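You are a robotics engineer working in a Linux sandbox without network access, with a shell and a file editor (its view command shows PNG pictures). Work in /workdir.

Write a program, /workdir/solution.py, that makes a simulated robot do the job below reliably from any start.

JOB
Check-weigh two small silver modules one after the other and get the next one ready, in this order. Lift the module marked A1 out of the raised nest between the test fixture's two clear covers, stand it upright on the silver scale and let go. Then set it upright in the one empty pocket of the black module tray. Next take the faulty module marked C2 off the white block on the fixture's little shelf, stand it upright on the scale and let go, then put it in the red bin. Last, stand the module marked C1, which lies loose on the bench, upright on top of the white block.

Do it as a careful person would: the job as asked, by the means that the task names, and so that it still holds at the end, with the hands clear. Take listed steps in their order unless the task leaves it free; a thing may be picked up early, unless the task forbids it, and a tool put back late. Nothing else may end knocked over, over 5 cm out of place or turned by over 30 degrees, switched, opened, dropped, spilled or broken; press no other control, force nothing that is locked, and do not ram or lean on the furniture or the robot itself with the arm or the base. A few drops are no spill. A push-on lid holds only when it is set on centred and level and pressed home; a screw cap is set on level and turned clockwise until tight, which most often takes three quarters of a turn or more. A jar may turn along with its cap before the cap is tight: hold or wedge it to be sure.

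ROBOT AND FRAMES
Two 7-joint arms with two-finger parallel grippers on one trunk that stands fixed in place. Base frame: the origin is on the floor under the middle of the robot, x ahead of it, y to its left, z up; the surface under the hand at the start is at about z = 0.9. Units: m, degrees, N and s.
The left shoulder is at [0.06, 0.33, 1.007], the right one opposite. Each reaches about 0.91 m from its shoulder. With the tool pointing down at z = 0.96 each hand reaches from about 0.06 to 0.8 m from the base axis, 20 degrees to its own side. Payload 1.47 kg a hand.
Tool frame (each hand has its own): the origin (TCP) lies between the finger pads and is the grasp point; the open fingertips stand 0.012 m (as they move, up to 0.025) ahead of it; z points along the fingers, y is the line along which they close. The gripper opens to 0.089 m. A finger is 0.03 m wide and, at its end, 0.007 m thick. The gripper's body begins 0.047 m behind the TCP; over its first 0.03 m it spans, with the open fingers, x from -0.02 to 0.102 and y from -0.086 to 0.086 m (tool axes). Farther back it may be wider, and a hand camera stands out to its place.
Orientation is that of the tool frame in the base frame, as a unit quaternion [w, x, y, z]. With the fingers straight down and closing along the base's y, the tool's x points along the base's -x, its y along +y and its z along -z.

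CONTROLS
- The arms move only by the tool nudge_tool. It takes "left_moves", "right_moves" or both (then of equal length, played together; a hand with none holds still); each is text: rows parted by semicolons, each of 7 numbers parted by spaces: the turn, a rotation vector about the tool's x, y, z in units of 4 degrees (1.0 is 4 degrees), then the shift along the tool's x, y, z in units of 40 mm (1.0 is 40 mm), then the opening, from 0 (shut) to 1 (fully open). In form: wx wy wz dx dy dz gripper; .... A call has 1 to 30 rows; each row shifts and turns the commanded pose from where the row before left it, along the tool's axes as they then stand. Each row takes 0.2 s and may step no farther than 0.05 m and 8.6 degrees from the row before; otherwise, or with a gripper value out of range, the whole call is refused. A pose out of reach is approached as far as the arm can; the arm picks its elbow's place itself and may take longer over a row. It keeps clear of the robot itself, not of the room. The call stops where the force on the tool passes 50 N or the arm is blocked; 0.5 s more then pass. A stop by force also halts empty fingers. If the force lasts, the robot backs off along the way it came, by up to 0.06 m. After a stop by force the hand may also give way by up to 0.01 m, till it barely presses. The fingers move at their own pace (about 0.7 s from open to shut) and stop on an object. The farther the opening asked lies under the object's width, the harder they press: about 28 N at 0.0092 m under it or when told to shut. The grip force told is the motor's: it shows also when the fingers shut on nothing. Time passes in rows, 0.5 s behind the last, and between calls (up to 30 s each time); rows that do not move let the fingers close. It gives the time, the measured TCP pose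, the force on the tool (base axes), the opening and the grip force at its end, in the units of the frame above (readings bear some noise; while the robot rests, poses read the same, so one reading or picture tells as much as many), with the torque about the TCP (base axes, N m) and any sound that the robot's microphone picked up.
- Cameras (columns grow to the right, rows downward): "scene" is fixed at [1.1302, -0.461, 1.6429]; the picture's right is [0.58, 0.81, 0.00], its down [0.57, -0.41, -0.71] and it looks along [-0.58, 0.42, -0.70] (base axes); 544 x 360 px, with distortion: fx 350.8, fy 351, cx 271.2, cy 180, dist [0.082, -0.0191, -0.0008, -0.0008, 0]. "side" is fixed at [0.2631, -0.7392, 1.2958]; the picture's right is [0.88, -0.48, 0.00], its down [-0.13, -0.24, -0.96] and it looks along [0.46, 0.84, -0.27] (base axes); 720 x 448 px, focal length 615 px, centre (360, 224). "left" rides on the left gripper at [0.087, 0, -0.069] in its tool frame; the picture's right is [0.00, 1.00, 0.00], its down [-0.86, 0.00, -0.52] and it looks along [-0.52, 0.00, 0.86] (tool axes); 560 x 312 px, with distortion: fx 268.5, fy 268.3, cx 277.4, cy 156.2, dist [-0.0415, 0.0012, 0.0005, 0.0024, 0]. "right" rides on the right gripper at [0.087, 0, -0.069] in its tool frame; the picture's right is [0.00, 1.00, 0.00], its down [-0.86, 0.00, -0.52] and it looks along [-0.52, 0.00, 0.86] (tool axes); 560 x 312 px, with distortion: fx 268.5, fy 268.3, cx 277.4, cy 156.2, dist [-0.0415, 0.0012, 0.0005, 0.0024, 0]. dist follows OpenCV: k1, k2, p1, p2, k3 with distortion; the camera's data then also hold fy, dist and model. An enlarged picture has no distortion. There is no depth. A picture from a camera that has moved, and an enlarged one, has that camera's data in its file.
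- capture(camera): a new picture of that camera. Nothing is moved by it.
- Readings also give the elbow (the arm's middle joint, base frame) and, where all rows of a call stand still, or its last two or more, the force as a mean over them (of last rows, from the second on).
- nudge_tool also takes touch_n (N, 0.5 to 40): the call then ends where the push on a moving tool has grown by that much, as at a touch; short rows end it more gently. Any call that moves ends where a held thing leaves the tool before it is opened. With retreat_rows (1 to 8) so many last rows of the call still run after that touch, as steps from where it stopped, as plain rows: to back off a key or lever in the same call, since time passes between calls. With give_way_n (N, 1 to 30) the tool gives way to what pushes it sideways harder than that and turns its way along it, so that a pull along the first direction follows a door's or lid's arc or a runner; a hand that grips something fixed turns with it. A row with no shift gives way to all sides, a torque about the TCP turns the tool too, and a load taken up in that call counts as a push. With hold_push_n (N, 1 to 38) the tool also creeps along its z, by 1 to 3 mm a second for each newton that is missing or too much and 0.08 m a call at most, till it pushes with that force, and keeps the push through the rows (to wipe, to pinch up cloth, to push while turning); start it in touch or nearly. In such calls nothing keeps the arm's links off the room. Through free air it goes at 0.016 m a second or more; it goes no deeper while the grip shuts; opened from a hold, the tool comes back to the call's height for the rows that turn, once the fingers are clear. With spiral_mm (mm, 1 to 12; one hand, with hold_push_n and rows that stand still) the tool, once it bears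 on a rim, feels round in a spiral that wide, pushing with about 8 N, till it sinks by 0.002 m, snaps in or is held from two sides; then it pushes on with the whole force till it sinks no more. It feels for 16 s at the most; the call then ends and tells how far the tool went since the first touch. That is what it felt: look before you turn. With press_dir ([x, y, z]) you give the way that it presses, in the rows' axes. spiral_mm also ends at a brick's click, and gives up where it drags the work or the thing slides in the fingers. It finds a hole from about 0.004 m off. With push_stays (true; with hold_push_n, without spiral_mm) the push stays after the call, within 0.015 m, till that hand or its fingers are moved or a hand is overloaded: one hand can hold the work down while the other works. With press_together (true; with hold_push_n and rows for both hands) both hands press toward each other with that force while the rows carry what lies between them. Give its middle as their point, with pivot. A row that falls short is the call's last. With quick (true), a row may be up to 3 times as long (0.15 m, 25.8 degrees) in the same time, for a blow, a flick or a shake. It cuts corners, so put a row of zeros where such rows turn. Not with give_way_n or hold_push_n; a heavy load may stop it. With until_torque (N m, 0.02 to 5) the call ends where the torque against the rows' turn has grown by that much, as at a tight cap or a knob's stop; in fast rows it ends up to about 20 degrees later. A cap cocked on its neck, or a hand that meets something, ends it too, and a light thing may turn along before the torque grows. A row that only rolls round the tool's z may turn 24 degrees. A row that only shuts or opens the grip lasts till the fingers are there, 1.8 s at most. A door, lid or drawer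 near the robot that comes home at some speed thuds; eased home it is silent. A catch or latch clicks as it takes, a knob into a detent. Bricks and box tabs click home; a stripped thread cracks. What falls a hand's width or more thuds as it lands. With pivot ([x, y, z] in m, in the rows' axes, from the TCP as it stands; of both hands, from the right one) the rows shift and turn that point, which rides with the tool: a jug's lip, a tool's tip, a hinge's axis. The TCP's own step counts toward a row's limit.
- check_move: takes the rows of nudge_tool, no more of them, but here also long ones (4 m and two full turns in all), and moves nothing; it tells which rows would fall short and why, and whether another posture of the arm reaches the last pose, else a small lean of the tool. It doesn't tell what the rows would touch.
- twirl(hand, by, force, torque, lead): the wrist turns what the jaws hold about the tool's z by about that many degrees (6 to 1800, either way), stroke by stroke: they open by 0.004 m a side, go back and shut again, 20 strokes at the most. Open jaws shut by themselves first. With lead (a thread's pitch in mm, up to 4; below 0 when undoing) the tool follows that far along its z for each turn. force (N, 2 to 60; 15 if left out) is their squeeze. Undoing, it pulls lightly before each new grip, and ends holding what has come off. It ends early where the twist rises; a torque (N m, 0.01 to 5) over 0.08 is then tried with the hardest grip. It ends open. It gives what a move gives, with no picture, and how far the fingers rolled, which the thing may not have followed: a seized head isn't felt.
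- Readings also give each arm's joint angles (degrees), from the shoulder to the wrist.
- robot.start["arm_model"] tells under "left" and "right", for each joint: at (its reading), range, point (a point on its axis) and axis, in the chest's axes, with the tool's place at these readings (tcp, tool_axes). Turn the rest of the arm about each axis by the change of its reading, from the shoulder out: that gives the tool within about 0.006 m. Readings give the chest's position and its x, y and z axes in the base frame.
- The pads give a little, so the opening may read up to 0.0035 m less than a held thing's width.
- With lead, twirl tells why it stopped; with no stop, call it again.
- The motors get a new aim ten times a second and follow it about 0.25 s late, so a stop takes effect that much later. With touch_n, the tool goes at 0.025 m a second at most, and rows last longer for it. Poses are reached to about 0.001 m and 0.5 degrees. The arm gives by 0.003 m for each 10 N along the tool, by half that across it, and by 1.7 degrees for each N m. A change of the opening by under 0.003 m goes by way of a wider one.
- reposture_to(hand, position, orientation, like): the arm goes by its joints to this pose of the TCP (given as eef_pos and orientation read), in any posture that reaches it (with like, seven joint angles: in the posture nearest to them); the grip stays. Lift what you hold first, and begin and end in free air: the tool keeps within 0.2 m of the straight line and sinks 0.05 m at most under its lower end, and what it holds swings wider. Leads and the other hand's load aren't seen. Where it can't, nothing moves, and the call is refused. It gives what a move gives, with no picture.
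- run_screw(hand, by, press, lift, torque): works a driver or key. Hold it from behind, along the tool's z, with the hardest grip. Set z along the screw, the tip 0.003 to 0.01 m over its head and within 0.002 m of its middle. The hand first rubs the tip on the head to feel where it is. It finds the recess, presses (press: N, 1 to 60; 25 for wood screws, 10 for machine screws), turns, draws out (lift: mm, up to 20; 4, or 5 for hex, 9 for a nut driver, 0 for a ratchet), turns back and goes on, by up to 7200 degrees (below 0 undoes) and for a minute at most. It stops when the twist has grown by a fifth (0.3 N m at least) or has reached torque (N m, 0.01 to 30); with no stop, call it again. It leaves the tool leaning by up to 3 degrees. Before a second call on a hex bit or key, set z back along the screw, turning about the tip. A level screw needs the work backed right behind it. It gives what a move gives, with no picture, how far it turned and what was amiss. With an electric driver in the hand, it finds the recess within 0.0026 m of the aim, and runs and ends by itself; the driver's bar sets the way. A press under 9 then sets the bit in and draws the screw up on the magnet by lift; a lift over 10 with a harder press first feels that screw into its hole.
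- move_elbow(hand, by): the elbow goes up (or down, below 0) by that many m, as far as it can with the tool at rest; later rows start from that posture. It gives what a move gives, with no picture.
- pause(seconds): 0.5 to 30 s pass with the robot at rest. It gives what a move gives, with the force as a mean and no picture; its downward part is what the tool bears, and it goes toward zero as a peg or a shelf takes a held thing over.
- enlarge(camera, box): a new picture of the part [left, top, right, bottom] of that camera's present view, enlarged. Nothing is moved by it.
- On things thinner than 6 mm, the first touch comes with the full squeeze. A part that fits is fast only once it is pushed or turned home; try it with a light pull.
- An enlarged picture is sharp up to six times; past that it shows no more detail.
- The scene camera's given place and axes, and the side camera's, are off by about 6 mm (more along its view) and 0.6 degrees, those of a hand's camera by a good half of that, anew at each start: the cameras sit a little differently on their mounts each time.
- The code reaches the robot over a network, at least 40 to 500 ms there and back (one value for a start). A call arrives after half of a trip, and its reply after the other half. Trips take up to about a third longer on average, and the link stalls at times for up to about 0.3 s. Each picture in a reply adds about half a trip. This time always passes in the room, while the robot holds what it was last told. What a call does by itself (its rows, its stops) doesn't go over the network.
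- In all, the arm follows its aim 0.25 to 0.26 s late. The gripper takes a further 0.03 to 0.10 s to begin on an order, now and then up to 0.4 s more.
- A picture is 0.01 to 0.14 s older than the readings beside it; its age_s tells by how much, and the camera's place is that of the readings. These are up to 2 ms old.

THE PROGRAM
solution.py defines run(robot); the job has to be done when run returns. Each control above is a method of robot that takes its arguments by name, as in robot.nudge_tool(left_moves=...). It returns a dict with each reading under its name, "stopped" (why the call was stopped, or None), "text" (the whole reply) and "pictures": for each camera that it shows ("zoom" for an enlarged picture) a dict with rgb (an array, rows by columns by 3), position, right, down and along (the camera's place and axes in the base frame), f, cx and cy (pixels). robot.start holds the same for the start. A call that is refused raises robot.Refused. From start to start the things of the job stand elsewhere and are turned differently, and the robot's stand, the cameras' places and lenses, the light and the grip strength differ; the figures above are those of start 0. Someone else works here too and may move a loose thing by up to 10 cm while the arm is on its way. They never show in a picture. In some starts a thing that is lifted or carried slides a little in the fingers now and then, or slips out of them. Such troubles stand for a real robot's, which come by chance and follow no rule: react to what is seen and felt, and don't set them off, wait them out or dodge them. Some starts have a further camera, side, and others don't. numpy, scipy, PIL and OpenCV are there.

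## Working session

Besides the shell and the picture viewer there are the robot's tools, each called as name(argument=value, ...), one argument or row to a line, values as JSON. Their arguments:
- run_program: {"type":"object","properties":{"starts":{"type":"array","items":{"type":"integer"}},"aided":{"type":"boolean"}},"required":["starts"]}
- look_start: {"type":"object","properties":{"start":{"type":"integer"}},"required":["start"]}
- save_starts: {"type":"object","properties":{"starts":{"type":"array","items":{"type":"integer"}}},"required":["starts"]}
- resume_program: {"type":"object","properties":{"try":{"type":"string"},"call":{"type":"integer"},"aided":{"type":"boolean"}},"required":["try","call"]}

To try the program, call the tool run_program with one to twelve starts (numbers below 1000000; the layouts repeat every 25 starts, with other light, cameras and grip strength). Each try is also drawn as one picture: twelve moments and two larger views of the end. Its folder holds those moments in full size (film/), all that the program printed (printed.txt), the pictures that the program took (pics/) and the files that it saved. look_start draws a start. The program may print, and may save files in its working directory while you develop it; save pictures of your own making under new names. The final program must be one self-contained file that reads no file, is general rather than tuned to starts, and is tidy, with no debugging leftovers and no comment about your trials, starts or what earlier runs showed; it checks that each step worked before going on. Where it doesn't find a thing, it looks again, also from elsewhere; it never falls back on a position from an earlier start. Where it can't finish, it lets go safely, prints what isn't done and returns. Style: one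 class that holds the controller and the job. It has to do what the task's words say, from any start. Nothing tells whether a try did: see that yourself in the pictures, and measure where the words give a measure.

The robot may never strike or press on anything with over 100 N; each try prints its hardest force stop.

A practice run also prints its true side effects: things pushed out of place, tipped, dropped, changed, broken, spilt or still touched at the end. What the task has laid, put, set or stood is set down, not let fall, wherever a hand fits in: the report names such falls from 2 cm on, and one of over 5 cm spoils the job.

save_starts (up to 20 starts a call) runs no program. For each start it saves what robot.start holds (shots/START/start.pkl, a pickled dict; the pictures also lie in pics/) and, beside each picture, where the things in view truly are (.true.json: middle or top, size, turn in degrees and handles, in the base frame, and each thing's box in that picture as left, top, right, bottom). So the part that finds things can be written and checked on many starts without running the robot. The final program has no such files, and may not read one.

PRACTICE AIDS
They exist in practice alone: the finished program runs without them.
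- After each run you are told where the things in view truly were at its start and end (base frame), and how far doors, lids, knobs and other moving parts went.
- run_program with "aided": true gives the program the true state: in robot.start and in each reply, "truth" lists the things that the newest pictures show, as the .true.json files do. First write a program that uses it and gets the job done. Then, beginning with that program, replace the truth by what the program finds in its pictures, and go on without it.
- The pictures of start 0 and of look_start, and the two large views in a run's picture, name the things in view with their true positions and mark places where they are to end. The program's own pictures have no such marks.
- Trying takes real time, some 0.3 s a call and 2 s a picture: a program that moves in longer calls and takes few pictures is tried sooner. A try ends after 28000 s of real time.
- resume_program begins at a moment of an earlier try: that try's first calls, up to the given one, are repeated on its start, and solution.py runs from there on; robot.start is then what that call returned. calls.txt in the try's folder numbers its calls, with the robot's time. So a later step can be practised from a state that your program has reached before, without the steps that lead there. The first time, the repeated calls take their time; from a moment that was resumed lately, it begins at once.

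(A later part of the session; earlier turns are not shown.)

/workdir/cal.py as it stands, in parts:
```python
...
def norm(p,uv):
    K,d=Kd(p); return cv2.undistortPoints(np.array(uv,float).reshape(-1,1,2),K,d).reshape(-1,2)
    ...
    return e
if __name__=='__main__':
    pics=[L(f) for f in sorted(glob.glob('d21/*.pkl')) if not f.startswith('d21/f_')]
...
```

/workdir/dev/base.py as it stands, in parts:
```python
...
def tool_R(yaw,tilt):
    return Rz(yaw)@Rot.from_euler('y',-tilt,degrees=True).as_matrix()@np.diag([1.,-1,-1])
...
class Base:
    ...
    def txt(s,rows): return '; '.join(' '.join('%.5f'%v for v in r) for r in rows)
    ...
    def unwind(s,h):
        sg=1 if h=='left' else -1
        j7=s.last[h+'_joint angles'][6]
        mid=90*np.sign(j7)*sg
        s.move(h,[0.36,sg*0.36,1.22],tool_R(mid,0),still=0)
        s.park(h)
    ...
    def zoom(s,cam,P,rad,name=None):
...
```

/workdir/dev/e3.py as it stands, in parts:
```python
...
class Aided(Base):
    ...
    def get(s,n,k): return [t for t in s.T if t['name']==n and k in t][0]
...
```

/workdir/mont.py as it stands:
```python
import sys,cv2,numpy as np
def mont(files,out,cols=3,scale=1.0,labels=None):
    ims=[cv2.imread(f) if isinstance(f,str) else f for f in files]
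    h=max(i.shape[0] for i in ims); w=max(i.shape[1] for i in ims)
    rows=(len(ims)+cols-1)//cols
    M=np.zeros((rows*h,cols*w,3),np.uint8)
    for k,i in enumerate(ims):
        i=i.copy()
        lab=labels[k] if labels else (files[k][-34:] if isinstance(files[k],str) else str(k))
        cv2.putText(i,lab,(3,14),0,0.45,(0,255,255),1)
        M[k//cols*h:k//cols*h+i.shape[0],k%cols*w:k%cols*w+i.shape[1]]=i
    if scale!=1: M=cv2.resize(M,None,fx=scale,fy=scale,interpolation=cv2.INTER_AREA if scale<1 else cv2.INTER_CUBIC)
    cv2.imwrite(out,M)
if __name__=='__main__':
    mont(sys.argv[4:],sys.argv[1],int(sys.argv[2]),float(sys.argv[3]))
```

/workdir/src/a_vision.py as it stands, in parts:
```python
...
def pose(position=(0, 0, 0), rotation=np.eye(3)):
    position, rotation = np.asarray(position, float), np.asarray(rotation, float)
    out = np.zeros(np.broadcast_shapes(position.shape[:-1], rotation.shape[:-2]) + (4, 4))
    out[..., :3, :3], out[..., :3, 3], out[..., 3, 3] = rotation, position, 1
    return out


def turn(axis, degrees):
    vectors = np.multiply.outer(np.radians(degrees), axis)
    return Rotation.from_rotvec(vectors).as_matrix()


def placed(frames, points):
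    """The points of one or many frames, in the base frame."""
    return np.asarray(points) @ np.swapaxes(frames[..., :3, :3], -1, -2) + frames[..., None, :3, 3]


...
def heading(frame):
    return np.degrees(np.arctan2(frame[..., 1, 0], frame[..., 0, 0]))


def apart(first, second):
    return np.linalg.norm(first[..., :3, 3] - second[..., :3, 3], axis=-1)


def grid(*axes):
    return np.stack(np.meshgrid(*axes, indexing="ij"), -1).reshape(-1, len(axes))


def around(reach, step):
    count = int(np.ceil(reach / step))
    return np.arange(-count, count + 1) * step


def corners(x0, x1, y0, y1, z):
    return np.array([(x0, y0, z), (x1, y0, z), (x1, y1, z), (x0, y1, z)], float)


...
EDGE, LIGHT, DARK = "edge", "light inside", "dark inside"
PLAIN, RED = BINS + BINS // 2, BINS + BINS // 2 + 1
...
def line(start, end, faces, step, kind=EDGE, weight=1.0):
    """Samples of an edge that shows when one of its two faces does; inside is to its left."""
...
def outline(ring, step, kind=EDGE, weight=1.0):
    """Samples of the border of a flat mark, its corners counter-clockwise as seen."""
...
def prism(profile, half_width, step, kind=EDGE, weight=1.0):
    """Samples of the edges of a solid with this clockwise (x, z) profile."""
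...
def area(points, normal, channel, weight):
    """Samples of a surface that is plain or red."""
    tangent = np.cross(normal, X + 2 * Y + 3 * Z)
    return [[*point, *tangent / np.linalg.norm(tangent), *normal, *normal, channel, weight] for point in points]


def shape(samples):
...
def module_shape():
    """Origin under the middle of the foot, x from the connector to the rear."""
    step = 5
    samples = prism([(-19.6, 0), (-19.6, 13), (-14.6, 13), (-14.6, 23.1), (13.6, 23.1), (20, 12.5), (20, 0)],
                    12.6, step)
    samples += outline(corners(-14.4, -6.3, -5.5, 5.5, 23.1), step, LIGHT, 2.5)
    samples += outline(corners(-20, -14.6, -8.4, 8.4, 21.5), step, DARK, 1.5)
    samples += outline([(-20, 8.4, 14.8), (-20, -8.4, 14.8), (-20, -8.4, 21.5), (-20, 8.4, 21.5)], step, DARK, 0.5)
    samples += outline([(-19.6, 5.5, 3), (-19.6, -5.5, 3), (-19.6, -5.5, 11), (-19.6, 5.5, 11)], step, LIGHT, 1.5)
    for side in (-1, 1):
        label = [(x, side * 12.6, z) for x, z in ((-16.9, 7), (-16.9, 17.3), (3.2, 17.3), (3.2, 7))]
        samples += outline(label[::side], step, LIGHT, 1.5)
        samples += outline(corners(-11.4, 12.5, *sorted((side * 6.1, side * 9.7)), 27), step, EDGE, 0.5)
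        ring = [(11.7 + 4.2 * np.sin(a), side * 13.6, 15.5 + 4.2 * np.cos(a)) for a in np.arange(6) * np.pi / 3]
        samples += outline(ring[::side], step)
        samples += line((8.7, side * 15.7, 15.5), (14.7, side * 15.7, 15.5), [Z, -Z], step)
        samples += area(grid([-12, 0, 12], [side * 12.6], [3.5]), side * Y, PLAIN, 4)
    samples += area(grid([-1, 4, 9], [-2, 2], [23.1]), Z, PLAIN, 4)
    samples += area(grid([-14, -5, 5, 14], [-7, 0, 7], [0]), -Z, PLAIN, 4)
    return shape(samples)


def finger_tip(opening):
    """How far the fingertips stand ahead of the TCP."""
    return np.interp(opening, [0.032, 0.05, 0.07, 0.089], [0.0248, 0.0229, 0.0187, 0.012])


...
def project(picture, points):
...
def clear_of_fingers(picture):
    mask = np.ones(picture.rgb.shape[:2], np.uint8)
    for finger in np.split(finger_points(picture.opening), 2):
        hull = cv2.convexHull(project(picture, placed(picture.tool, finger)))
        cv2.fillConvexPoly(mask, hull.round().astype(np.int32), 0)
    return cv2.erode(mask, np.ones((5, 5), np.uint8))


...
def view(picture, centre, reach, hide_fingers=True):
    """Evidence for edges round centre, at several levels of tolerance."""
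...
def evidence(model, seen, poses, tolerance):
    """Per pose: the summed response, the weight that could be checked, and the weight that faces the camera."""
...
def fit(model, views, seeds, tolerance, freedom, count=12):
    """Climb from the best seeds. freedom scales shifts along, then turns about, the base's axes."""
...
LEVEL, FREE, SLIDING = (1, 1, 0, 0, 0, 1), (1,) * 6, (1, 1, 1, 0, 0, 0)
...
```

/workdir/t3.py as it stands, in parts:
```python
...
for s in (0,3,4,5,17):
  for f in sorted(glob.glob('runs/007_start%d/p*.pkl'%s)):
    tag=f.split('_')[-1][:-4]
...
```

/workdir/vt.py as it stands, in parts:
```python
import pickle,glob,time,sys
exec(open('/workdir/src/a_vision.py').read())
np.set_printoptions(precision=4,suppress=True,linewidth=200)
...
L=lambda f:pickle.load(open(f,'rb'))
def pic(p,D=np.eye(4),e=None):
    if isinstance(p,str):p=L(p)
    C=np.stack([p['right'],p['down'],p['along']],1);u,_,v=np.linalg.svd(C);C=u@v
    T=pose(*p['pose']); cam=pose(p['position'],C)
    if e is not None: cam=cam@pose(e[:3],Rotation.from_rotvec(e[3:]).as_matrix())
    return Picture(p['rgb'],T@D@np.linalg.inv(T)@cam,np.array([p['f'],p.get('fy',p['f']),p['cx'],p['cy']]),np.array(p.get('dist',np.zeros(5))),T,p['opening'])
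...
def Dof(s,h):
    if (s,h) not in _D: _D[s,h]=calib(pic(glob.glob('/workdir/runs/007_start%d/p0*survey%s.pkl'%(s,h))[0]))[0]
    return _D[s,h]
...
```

View /workdir/v/a.png

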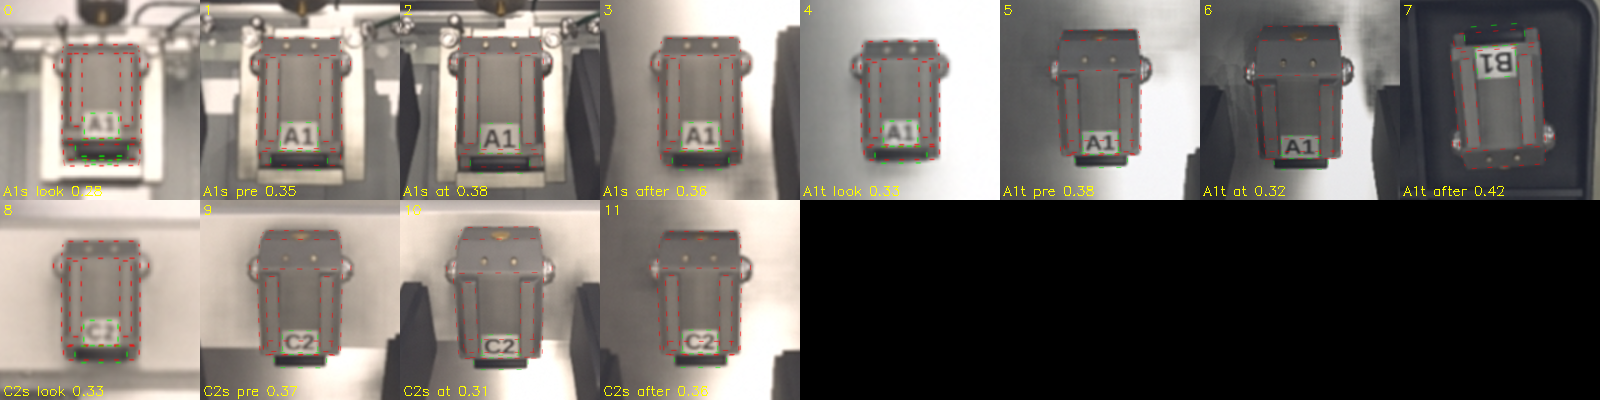

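```bash
cd /workdir; cat > t4.py <<'E'
from vt import *
def orth(P,c,hx,hy,res):
    xs=np.arange(hx,-hx,-res);ys=np.arange(hy,-hy,-res)
    pts=(c+grid(xs,ys,[0])).reshape(len(xs),len(ys),3)
    uv=project(P,pts)
    return cv2.remap(P.rgb,uv,None,cv2.INTER_CUBIC).astype(float)[...,::-1],cv2.remap(clear_of_fingers(P),uv,None,cv2.INTER_NEAREST)
def ticks(im,c0,hx,hy,res):
    for k in range(-50,51):
        g=k*0.01
        v=int(round((hx+c0[0]-g)/res));u=int(round((hy+c0[1]-g)/res))
        cv2.line(im,(0,v),(12 if k%2==0 else 6,v),(0,0,255));cv2.line(im,(u,0),(u,12 if k%2==0 else 6),(0,0,255))
        if k%2==0: cv2.putText(im,'%d'%(k*10),(13,v+4),0,.38,(0,0,255));cv2.putText(im,'%d'%(k*10),(u-12,24),0,.35,(0,0,255))
    return im
if __name__=='__main__':
  ps=[]
  for s in (0,2,3,4,5,17):
    A=np.array(L(glob.glob('runs/007_start%d/p03*'%s)[0])['truth'][0]['centre'])
    for f in sorted(glob.glob('runs/007_start%d/p*.pkl'%s)):
        if any(k in f for k in('survey','A1s_look','A1s_pre','C2s_look','C1b_look')):
            p=L(f); ps.append((pic(p,Dof(s,p['hand'])),A))
  out=[]
  for z,c0,hx,hy,res in ((0.903,(-.06,0.02),.21,.36,.0005),(0.95,(-.02,0),.11,.18,.00025)):
    acc=0;w=0
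    for P,A in ps:
        im,m=orth(P,np.r_[A[:2]+c0,z],hx,hy,res); k=m/(P.camera[2,3]-z)**2
        acc=acc+im*k[...,None];w=w+k
    out.append(ticks((acc/(w[...,None]+1e-9)).astype(np.uint8),c0,hx,hy,res))
  mont(out,'v/a.png',1,1)
E
python t4.py; python - <<'E'
import json,glob,numpy as np
t=json.load(open(glob.glob('/workdir/shots/4/pics/*scene*.true.json')[0]))
t=t if isinstance(t,list) else t[[k for k in t if isinstance(t[k],list)][0]]
for x in t:
    if 'module' in x['name']: continue
    c=np.array(x.get('centre',x.get('top')))-[.848,-.279,0]
    print(x['name'],c.round(3),x.get('size',''),x.get('yaw',''),x.get('foot_top_z',''))
E
```

```text
bench scale pan [-0.325  0.179  0.918] [0.146, 0.14] -90.0 
corner tray pocket [-0.203  0.346  0.904] [0.05, 0.054] -90.0 
red reject bin [-0.414  0.594  0.902] [0.1, 0.14] 22.0 
white setting block [-0.199  0.149  0.964] [0.079, 0.05, 0.018] 90.0 [0.955, 0.973]
red reject bin [-0.414  0.594  0.927] [0.11, 0.15, 0.055] 22.0 [0.9, 0.955]
bench scale [-0.343  0.179  0.909] [0.17, 0.22, 0.018] -90.0 [0.9, 0.918]
bench scale tare button [-0.429  0.124  0.919]   
```

View /workdir/v/a.png

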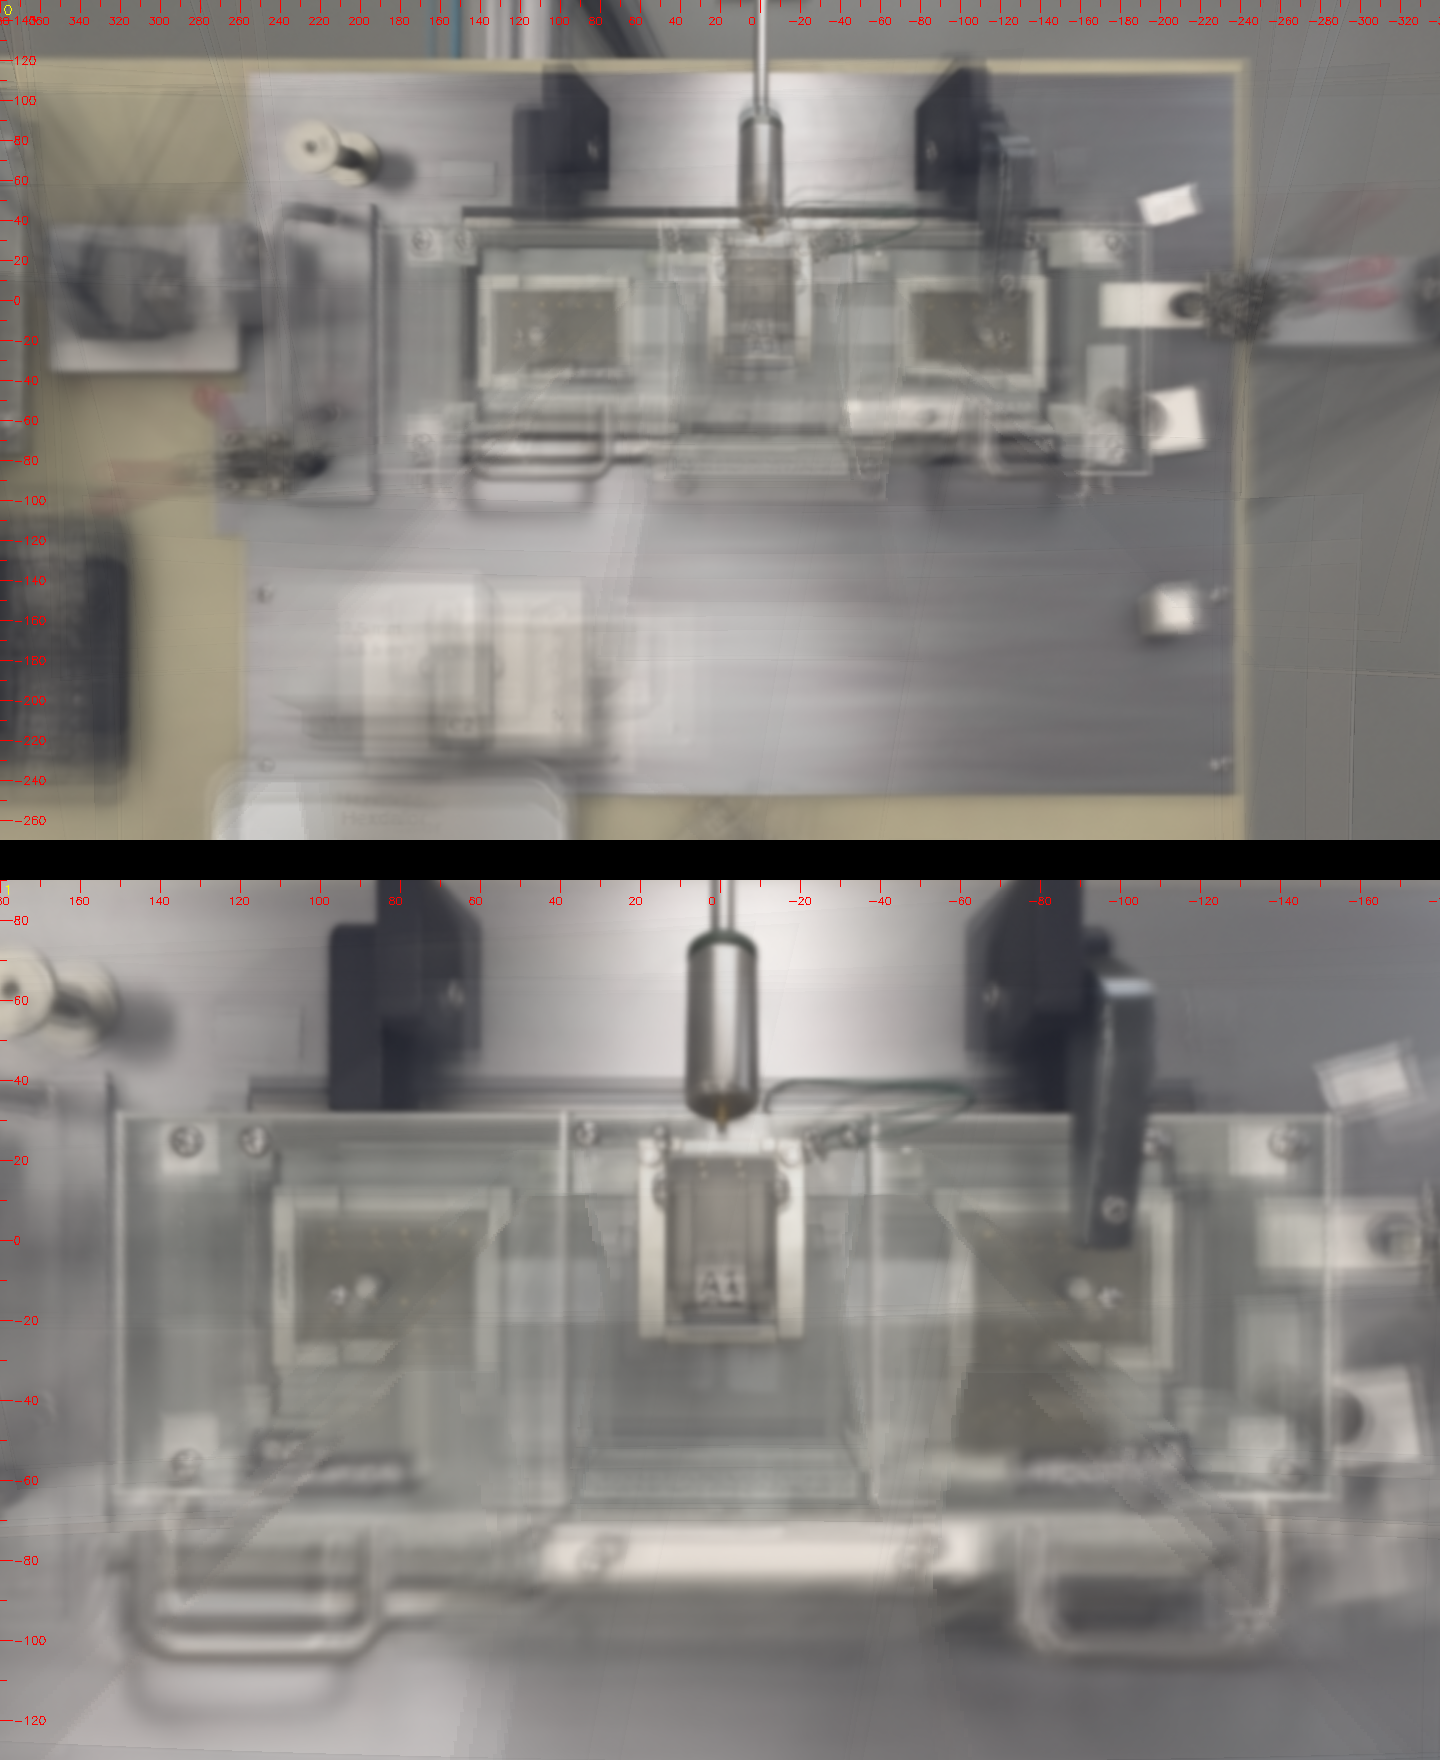

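```bash
cd /workdir; cat > t5.py <<'E'
from vt import *
def collect(keys,getT,c0,reach):
    out=[]
    for s in (0,2,3,4,5,17):
        tr=L(glob.glob('runs/007_start%d/p04*'%s)[0])['truth']+L(glob.glob('runs/007_start%d/p03*'%s)[0])['truth']
        T=getT(tr)
        for f in sorted(glob.glob('runs/007_start%d/p*.pkl'%s)):
            if any(k in f for k in keys):
                p=L(f); v=view(pic(p,Dof(s,p['hand'])),placed(T,[c0])[0],reach)
                out.append((v._replace(colour=None,levels=v.levels[:2]),T))
    return out
def tune(name,mk,q,vs,steps=(2,1,.5)):
    q=np.array(q,float)
    def sc(q,tol):
        m=mk(q); r=np.sum([evidence(m,v,T[None],tol) for v,T in vs],0)[:,0]; return r[0]/(r[1]+1)
    for st in steps:
        tol=0.0025 if st>1.5 else 0.0005
        best=sc(q,tol)
        for it in range(8):
            imp=False
            for i in range(len(q)):
                for d in (-st,st,-2*st,2*st):
                    r=q.copy();r[i]+=d;s=sc(r,tol)
                    if s>best: best,q,imp=s,r,True
            if not imp:break
    print(name,q,round(best,2)); return q
rect=lambda kind:(lambda q:shape(outline(corners(*q),8,kind)))
g=lambda tr,n,k='centre':[t for t in tr if t['name']==n and k in t][0]
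vs=collect(('survey','A1s_look','C2s_look'),lambda tr:pose(np.r_[tr[0]['centre'][:2],0.9]),(-.06,0,.02),0.27)
for n,k,q in [('plate',EDGE,(-247,114,-237,256,3)),('bedL',DARK,(-35,5,70,124,15)),('bedR',DARK,(-35,5,-127,-73,15)),('bedLo',LIGHT,(-40,12,62,132,15)),('bedRo',LIGHT,(-40,12,-135,-65,15)),
  ('labL',DARK,(-61,-51,76,120,46)),('labR',DARK,(-61,-51,-119,-78,46)),('bar',LIGHT,(-86,-72,-64,45,55)),('nest',LIGHT,(-25,25,-21,20,50)),('cover',EDGE,(-66,31,-152,150,50)),
  ('block',EDGE,(-224,-174,110,189,73)),('shelf',LIGHT,(-231,-168,74,188,55)),('upL',DARK,(50,92,70,85,70)),('upR',DARK,(50,92,-87,-72,70))]:
    tune(n,rect(k),q,vs)
del vs
vs=collect(('survey','A1t_look','home'),lambda tr:pose(np.r_[g(tr,'bench scale')['centre'][:2],0.9]),(0,0,.018),0.14)
for n,k,q in [('scale',EDGE,(-110,110,-85,85,16)),('lcd',EDGE,(-97,-74,-30,30,18)),('lcdD',DARK,(-97,-74,-30,30,18)),('tare',DARK,(-94,-78,-63,-47,19))]: tune(n,rect(k),q,vs)
vs=collect(('survey','A1t_look','C2s_look','A1t_after'),lambda tr:pose(np.r_[np.array(g(tr,'corner tray pocket','top')['top'][:2])+[.03,.0825],0.9]),(0,0,.012),0.14)
for n,k,q in [('tray',DARK,(-62,62,-113,113,10)),('pocket',DARK,(-58,-2,-108,-57,12))]: tune(n,rect(k),q,vs)
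vs=collect(('home','C2b_after','surveyleft'),lambda tr:pose(np.r_[g(tr,'red reject bin')['centre'][:2],0.9],turn(Z,g(tr,'red reject bin')['yaw'])),(0,0,.05),0.11) if 0 else None
E
python t5.py
```

```text
plate [-247.   115.  -243.5  259.     0.5] 0.27
bedL [-35.5   5.   70.  128.5  11. ] 0.31
bedR [ -36.     4.5 -130.   -71.5   13. ] 0.27
bedLo [-41.5  12.5  63.  137.   10. ] 0.29
bedRo [ -42.5   11.  -136.5  -65.    14. ] 0.25
labL [-60.5 -49.   76.  121.   42. ] 0.24
labR [ -62.   -57.  -119.5  -78.    39. ] 0.25
bar [-86.5 -74.5 -59.   44.5  57.5] 0.39
nest [-25.   24.  -20.5  20.   58. ] 0.22
cover [ -68.    28.5 -157.5  155.    46.5] 0.21
block [-222.5 -172.5  110.   189.    69. ] 0.35
shelf [-232.  -169.    76.5  191.    53. ] 0.27
upL [74.  85.  67.5 79.  72. ] 0.26
upR [ 69.5  87.  -83.5 -72.   69.5] 0.25
scale [-108.   110.   -83.5   84.    15. ] 0.29
lcd [-97.  -73.5 -29.5  30.   17.5] 0.37
lcdD [-97.  -73.5 -29.   26.   18.5] 0.27
tare [-92.5 -77.  -63.5 -47.   17. ] 0.25
tray [ -60.5   64.  -113.5  115.5    5. ] 0.31
pocket [ -61.    -1.  -113.5  -55.5    6.5] 0.24<string>:93: RuntimeWarning: invalid value encountered in divide
<string>:84: RuntimeWarning: invalid value encountered in divide
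<string>:270: RuntimeWarning: invalid value encountered in cast
```

```bash
cd /workdir; python - <<'E'
s=open('src/a_vision.py').read()
s=s.replace('''    samples = prism([(-19.6, 0), (-19.6, 13), (-14.6, 13), (-14.6, 23.1), (13.6, 23.1), (20, 12.5), (20, 0)],
                    12.6, step)
''','''    samples = prism([(-19.6, 0), (-19.6, 13), (-14.6, 23.1), (13.6, 23.1), (20, 12.5), (20, 0)], 12.6, step)
''')
a=s.index('def finger_tip')
s=s[:a]+'''def fixture_shape():
    """Origin on the bench under the nest."""
    marks = [((-247, 114, -238, 257, 3), EDGE, 0.4), ((-67, 30, -155, 153, 48), EDGE, 0.4),
             ((-86.5, -74.5, -60, 45, 57), LIGHT, 1), ((-231, -168, 75, 190, 55), LIGHT, 1),
             ((-35.5, 5, 70, 128, 13), DARK, 1), ((-35.5, 5, -130, -72, 13), DARK, 1),
             ((-42, 12, 63, 136, 13), LIGHT, 1), ((-42, 12, -136, -65, 13), LIGHT, 1),
             ((-61, -50, 76, 120, 43), DARK, 1), ((-61, -50, -119, -78, 43), DARK, 1)]
    return shape([sample for box, kind, weight in marks for sample in outline(corners(*box), 28, kind, weight)])


def block_shape():
    """Origin in the middle of its top."""
    return shape(prism([(-25, -18.5), (-25, 0), (25, 0), (25, -18.5)], 39.5, 10)
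                 + area(grid([-18, 18], [-33, 33], [0]), Z, PLAIN, 10))


def scale_shape():
    """Origin on the bench under its middle, the display toward -x."""
    rim = [(-109, -70), (-95, -84), (95, -84), (109, -70), (109, 70), (95, 84), (-95, 84), (-109, 70)]
    button = [(-85.5 + 8.5 * np.cos(a), -55 + 8.5 * np.sin(a), 18) for a in np.arange(6) * np.pi / 3]
    return shape(outline([(x, y, 16) for x, y in rim], 15) + outline(corners(-97, -73.5, -30, 30, 18), 10, EDGE, 1.5)
                 + outline(button, 10, DARK, 1.5))


def tray_shape():
    samples = outline(corners(-62, 62, -113.5, 113.5, 8), 12, DARK)
    samples += line((0, -105, 11), (0, 105, 11), [Z], 15, EDGE, 0.4)
    for y in (-55, 0, 55):
        samples += line((-55, y, 11), (55, y, 11), [Z], 15, EDGE, 0.4)
    return shape(samples)


def bin_shape():
    return shape(outline(corners(-55, 55, -75, 75, 55), 12) + area(grid([-45, 0, 45], [-65, -22, 22, 65], [55]), Z, RED, 15))


'''+s[a:]
open('src/a_vision.py','w').write(s)
E
cat > t6.py <<'E'
from vt import *
g=lambda tr,n,k='centre':[t for t in tr if t['name']==n and k in t][0]
M={'fixture':fixture_shape(),'scale':scale_shape(),'tray':tray_shape(),'bin':bin_shape()}
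print({k:(len(m.points),m.radius) for k,m in M.items()})
ims=[]
for s in (0,2,3,4,5,17):
    ps=[L(f) for f in sorted(glob.glob('runs/007_start%d/p0[1-4]*'%s))]
    tr=ps[3]['truth']+ps[2]['truth']+ps[1]['truth']; tr=ps[2]['truth']+tr
    Ps=[pic(p,Dof(s,p['hand'])) for p in ps]
    t0=time.time(); vs=[view(P,np.r_[P.camera[:2,3],0.92],0.42) for P in Ps]; t1=time.time()-t0
    T={'fixture':pose(np.r_[tr[0]['centre'][:2],0.9]),'scale':pose(np.r_[g(tr,'bench scale')['centre'][:2],0.9]),'tray':pose(np.r_[np.array(g(tr,'corner tray pocket','top')['top'][:2])+[.03,.0825],0.9]),'bin':pose(np.r_[g(tr,'red reject bin')['centre'][:2],0.9],turn(Z,g(tr,'red reject bin')['yaw']))}
    o=''
    for k,m in M.items():
        t0=time.time()
        yaws=np.arange(-90,90,12) if k=='bin' else around(20,4 if k=='fixture' else 6)
        seeds=pose(grid(np.arange(.25,1.0,.016),np.arange(-.5,.7,.016),[0.9])[:,None],turn(Z,yaws)).reshape(-1,4,4)
        F=fit(m,vs,seeds,0.012,LEVEL,24); t=time.time()-t0
        G=fit(m,vs,seeds[apart(seeds,T[k])>0.06],0.012,LEVEL,24)
        e=(F.pose[:3,3]-T[k][:3,3])*1000
        o+='%s %5.1f %5.1f %4.1f %.2f/%.2f %.0fs| '%(k,e[0],e[1],(heading(F.pose)-heading(T[k])+90)%180-90,F.score,G.score if apart(G.pose,F.pose)>0.01 else -1,t)
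    print(s,o,round(t1,1))
E
python t6.py
```

```text
{'fixture': (154, np.float32(0.18512656)), 'scale': (70, np.float32(0.10399309)), 'tray': (93, np.float32(0.087147154)), 'bin': (54, np.float32(0.0721261))}
0 fixture   1.3   4.7  0.5 0.11/0.07 2s| scale   2.0  -0.4  0.5 0.27/-1.00 1s| tray   0.7   2.4  0.8 0.17/-1.00 1s| bin  -0.2   2.5  0.1 0.32/0.21 1s|  2.4
2 fixture  -1.9   0.4 -0.5 0.20/0.10 2s| scale   1.8   1.7  0.0 0.26/0.08 1s| tray   2.0  -0.0 -0.5 0.30/0.20 1s| bin  -0.3   1.4 -0.7 0.37/-1.00 1s|  2.6
3 fixture  -1.2   1.4 -0.0 0.19/0.10 2s| scale   0.4   0.2  0.1 0.26/0.10 1s| tray   1.0   1.0 -0.1 0.24/-1.00 1s| bin  -1.0   3.4  0.1 0.35/-1.00 1s|  2.2
4 fixture  -0.3  -2.7  0.6 0.12/0.07 2s| scale   1.1  -3.7  0.0 0.22/0.09 1s| tray  -0.3  -4.3 -0.0 0.18/0.15 1s| bin  -2.0   2.7 -0.7 0.34/-1.00 1s|  2.1
5 fixture   0.3   1.6 -0.0 0.15/0.08 2s| scale   1.2   0.9  0.5 0.29/-1.00 1s| tray   1.3   3.4 -0.0 0.27/0.18 1s| bin   1.0   4.3 -0.2 0.29/-1.00 1s|  2.2
17 fixture  -0.9   0.5 -0.1 0.18/-1.00 2s| scale   0.4  -1.0  0.0 0.22/0.13 1s| tray   2.3  -1.4 -0.2 0.22/0.09 1s| bin   0.3   1.3 -0.4 0.22/0.11 1s|  2.0
```

```bash
cd /workdir; cat > dev/e4.py <<'E'
def run(robot):
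    b=Base(robot); b.verbose=False
    for h in ('left','right'):
        print([ (j['range']) for j in robot.start['arm_model'][h]['joints']] if 'joints' in robot.start['arm_model'][h] else robot.start['arm_model'][h])
    b.unwind('right'); b.unwind('left')
    h='right'
    for tgt,yaw,tilt in (([.55,-.2,.95],0,10),([.95,-.2,.95],0,10),([.55,-.2,.95],175,-28),([.55,-.2,.95],-175,-28),([.45,-.3,.93],0,62)):
        p,R=b.pose(h)
        o=robot.check_move(right_moves=b.txt(b.rows(p,R,np.array(tgt),tool_R(yaw,tilt),1,step=.2,ang=40)))
        print(tgt,yaw,tilt,{k:v for k,v in o.items() if k not in('pictures','truth')})
    F=np.diag([1.,-1,-1])
    def go(p1,R1,tail,still):
        p,R=b.pose(h); p1=np.array(p1)
        e0,e1=[Rot.from_matrix(M@F).as_euler('ZYX',degrees=True) for M in (R,R1)]
        n=max(np.linalg.norm(p1-p)/.04,np.linalg.norm(e1-e0)/8)
        rem=np.r_[np.linspace(n,tail[0],int(np.ceil(n-tail[0]))+1)[1:],tail[1:]]
        rows=[];pp=p
        for r in rem:
            f=1-r/n; Rn=Rot.from_euler('ZYX',e0+(e1-e0)*f,degrees=True).as_matrix()@F; pn=p+(p1-p)*f
            rows.append(list(Rot.from_matrix(R.T@Rn).as_rotvec(degrees=True)/4)+list(R.T@(pn-pp)/0.04)+[1]);R=Rn;pp=pn
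        rows+=[[0]*6+[1]]*still
        b.last=robot.nudge_tool(right_moves=b.txt(rows)); p,R=b.pose(h)
        return '%.1f/%.1f'%(np.linalg.norm(p-p1)*1000,np.degrees(Rot.from_matrix(R.T@R1).magnitude()))
    for tail,still in (([0],0),([0],3),([.7,.2,0],0),([1.1,.5,.2,.06,0],0),([1.1,.5,.2,.06,.02,0],2)):
        print(tail,still,[go(t,tool_R(y,ti),tail,still) for t,y,ti in (([.8,-.2,1.08],0,40),([.5,0,1.06],30,10),([.6,-.3,1.1],-60,0),([.36,-.42,1.22],0,25),([.65,-.1,1.08],0,15),([.4,-.3,1.08],0,15))],np.round(b.last['right_joint angles']))
    go([.55,-.3,1.05],tool_R(0,60),[0],0); robot.capture(camera='scene'); print(b.last['text'])
    b.zoom('side',[.45,-.3,1.1],.15)
E
cat dev/base.py dev/e4.py > solution.py
```

```text
(no output)
```

run_program(
  starts=[0],
)

```text
start 0: the program ran to its end; ended at 120 s after 42 calls; force stops 0; side effects: none; picture: runs/008_start0/film.png
truly, at the start (base frame, m): small silver module middle [0.898, -0.229, 0.96], turned 90.0 degrees; bench scale pan top [0.588, -0.05, 0.919], turned -90.0 degrees; corner tray pocket top [0.71, 0.118, 0.904], turned -90.0 degrees; small silver module middle [0.699, -0.079, 0.987], turned 90.0 degrees; red reject bin top [0.422, 0.347, 0.902], turned -91.0 degrees; small silver module middle [0.634, -0.23, 0.915], turned 82.0 degrees; white setting block middle [0.699, -0.079, 0.964], turned 90.0 degrees; bench scale tare button middle [0.484, -0.105, 0.919], slid to -0.0 (shut 0.0, open 0.002); bench scale middle [0.57, -0.05, 0.91], turned -90.0 degrees; red reject bin middle [0.422, 0.347, 0.927], turned -91.0 degrees
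truly, at the end (base frame, m): small silver module middle [0.898, -0.229, 0.96], turned 90.0 degrees; bench scale pan top [0.588, -0.05, 0.919], turned -90.0 degrees; corner tray pocket top [0.71, 0.118, 0.904], turned -90.0 degrees; small silver module middle [0.699, -0.079, 0.987], turned 90.0 degrees; red reject bin top [0.422, 0.347, 0.902], turned -91.0 degrees; small silver module middle [0.634, -0.23, 0.915], turned 82.0 degrees; white setting block middle [0.699, -0.079, 0.964], turned 90.0 degrees; bench scale tare button middle [0.484, -0.105, 0.919], slid to -0.0 (shut 0.0, open 0.002); small white cube middle [0.74, -0.428, 0.909], turned 94.0 degrees; bench scale middle [0.57, -0.05, 0.91], turned -90.0 degrees; red reject bin middle [0.422, 0.347, 0.927], turned -91.0 degrees; small flanged bush middle [0.845, -0.405, 0.915], turned 90.0 degrees; white spacer middle [0.838, -0.433, 0.905], turned 98.0 degrees; programming cover middle [0.887, -0.332, 0.933], turned to -0.0 degrees (shut 0.0, open 100.0); green earth wire middle [0.932, -0.266, 0.958]; left clamp lever middle [0.895, -0.466, 0.954], turned to -0.0 degrees (shut 0.0, open 59.0)
truly, parts that move: bench scale tare button slides from 0 (shut) to 2 (open) mm: -0 at the start, -0 to -0 on the way, -0 at the end; insulation test cover turns from 0 (shut) to 100 (open) degrees: -0 at the start, -0 to -0 on the way, -0 at the end; programming cover turns from 0 (shut) to 100 (open) degrees: -0 at the start, -0 to -0 on the way, -0 at the end; test probe slides from 0 (shut) to 12 (open) mm: -0 at the start, -0 to -0 on the way, -0 at the end; right clamp lever turns from 0 (shut) to 59 (open) degrees: -0 at the start, -0 to -0 on the way, -0 at the end; right clamp bar turns from -3 (shut)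 to 90 (open) degrees: -1 at the start, -1 to -1 on the way, -1 at the end; left clamp lever turns from 0 (shut) to 59 (open) degrees: -0 at the start, -0 to -0 on the way, -0 at the end
19, 0.9082], [-0.6715, 0.7198, 0.1761], [0.7401, 0.6398, 0.2071], [-0.654, 0.7565, -0.0001], [0.0001, 0.0, -1.0]], 'slides': [False, False, False, False, False, False, False], 'tcp': [0.3558, -0.1635, 0.1848], 'tool_axes': [[-1.0, -0.0003, -0.0001], [-0.0003, 1.0, 0.0], [0.0001, 0.0, -1.0]]}
[0.55, -0.2, 0.95] 0 10 {'stopped': None, 'text': 'every row is in reach', 'every row is in reach': ''}
[0.95, -0.2, 0.95] 0 10 {'stopped': None, 'text': 'right hand would fall short: row 3, 4 (row 3: the arm is stretched; short by 0.01 m and 0.0 degrees; no clear posture reaches the last pose from here)', 'right hand would fall short': 'row 3, 4 (row 3: the arm is stretched; short by 0.01 m and 0.0 degrees; no clear posture reaches the last pose from here)'}
[0.55, -0.2, 0.95] 175 -28 {'stopped': None, 'text': 'every row is in reach', 'every row is in reach': ''}
[0.55, -0.2, 0.95] -175 -28 {'stopped': None, 'text': 'every row is in reach', 'every row is in reach': ''}
[0.45, -0.3, 0.93] 0 62 {'stopped': None, 'text': 'every row is in reach', 'every row is in reach': ''}
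[0] 0 ['1.7/0.4', '4.9/0.3', '3.2/0.3', '3.5/0.2', '2.6/0.2', '2.3/0.2'] [ 19. -40.  -9. 137.  -9.  68.  14.]
[0] 3 ['3.1/0.2', '2.6/0.6', '3.7/0.2', '3.1/0.2', '4.0/0.3', '2.5/0.2'] [ 25. -41. -13. 137. -13.  69.  17.]
[0.7, 0.2, 0] 0 ['2.6/0.3', '1.8/0.3', '1.8/0.2', '0.8/0.3', '3.1/0.2', '1.8/0.3'] [ 33. -42. -19. 136. -18.  71.  21.]
[1.1, 0.5, 0.2, 0.06, 0] 0 ['3.1/0.3', '1.7/0.3', '1.5/0.2', '1.4/0.4', '1.7/0.4', '1.0/0.2'] [ 44. -45. -26. 136. -24.  73.  27.]
[1.1, 0.5, 0.2, 0.06, 0.02, 0] 2 ['1.0/0.4', '2.0/0.5', '2.3/0.2', '1.8/0.3', '2.8/0.2', '0.5/0.2'] [ 57. -50. -32. 135. -33.  78.  35.]
clock: 119.1
left_eef_pos: [0.3592, 0.4206, 1.2203]
left_orientation: [-0.002, 0.976, 0.0, 0.216]
left_contact_force: [-0.6, -0.2, 0.5]
left_wrist_torque: [0.01, -0.01, 0.01]
left_opening: 0.0889
left_grip_force: 0.0
left_joint angles: [-15.9, -44.5, -4.0, 119.8, 5.0, 81.0, -19.0]
left_elbow: [-0.1024, 0.2873, 1.2528]
right_eef_pos: [0.5505, -0.2987, 1.0498]
right_orientation: [-0.001, 0.866, 0.002, 0.5]
right_contact_force: [-1.3, 0.0, -0.3]
right_wrist_torque: [0.03, -0.05, 0.0]
right_opening: 0.0887
right_grip_force: 0.0
right_joint angles: [46.9, -30.2, -46.9, 143.1, -107.0, 14.4, 90.3]
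right_elbow: [0.0114, -0.4421, 1.2772]
right joints allow a turn about the tool's z of: [100.0, -350.0]
chest position: [-0.0001, -0.0001, 1.0071]
chest axes: [[1.0, 0.0001, 0.0], [-0.0001, 1.0, 0.0], [0.0, 0.0, 1.0]]
```

```bash
cd /workdir; python - <<'E'
import pickle
s=pickle.load(open('shots/0/start.pkl','rb'))
for h in ('left','right'): print(s['arm_model'][h]['range'])
E
ls runs/008_start0/pics; python mont.py v/a.png 2 1 $(ls runs/008_start0/pics/*.png | tail -2)
```

```text
[[-175.0, 175.0], [-116.0, 118.0], [-175.0, 175.0], [-3.0, 181.0], [-175.0, 175.0], [-95.0, 178.0], [-175.0, 175.0]]
[[-175.0, 175.0], [-116.0, 118.0], [-175.0, 175.0], [-3.0, 181.0], [-175.0, 175.0], [-95.0, 178.0], [-175.0, 175.0]]
000_left.json
000_left.png
000_right.json
000_right.png
000_scene.json
000_scene.png
000_side.json
000_side.png
058_scene.json
058_scene.png
059_zoom.json
059_zoom.png
```

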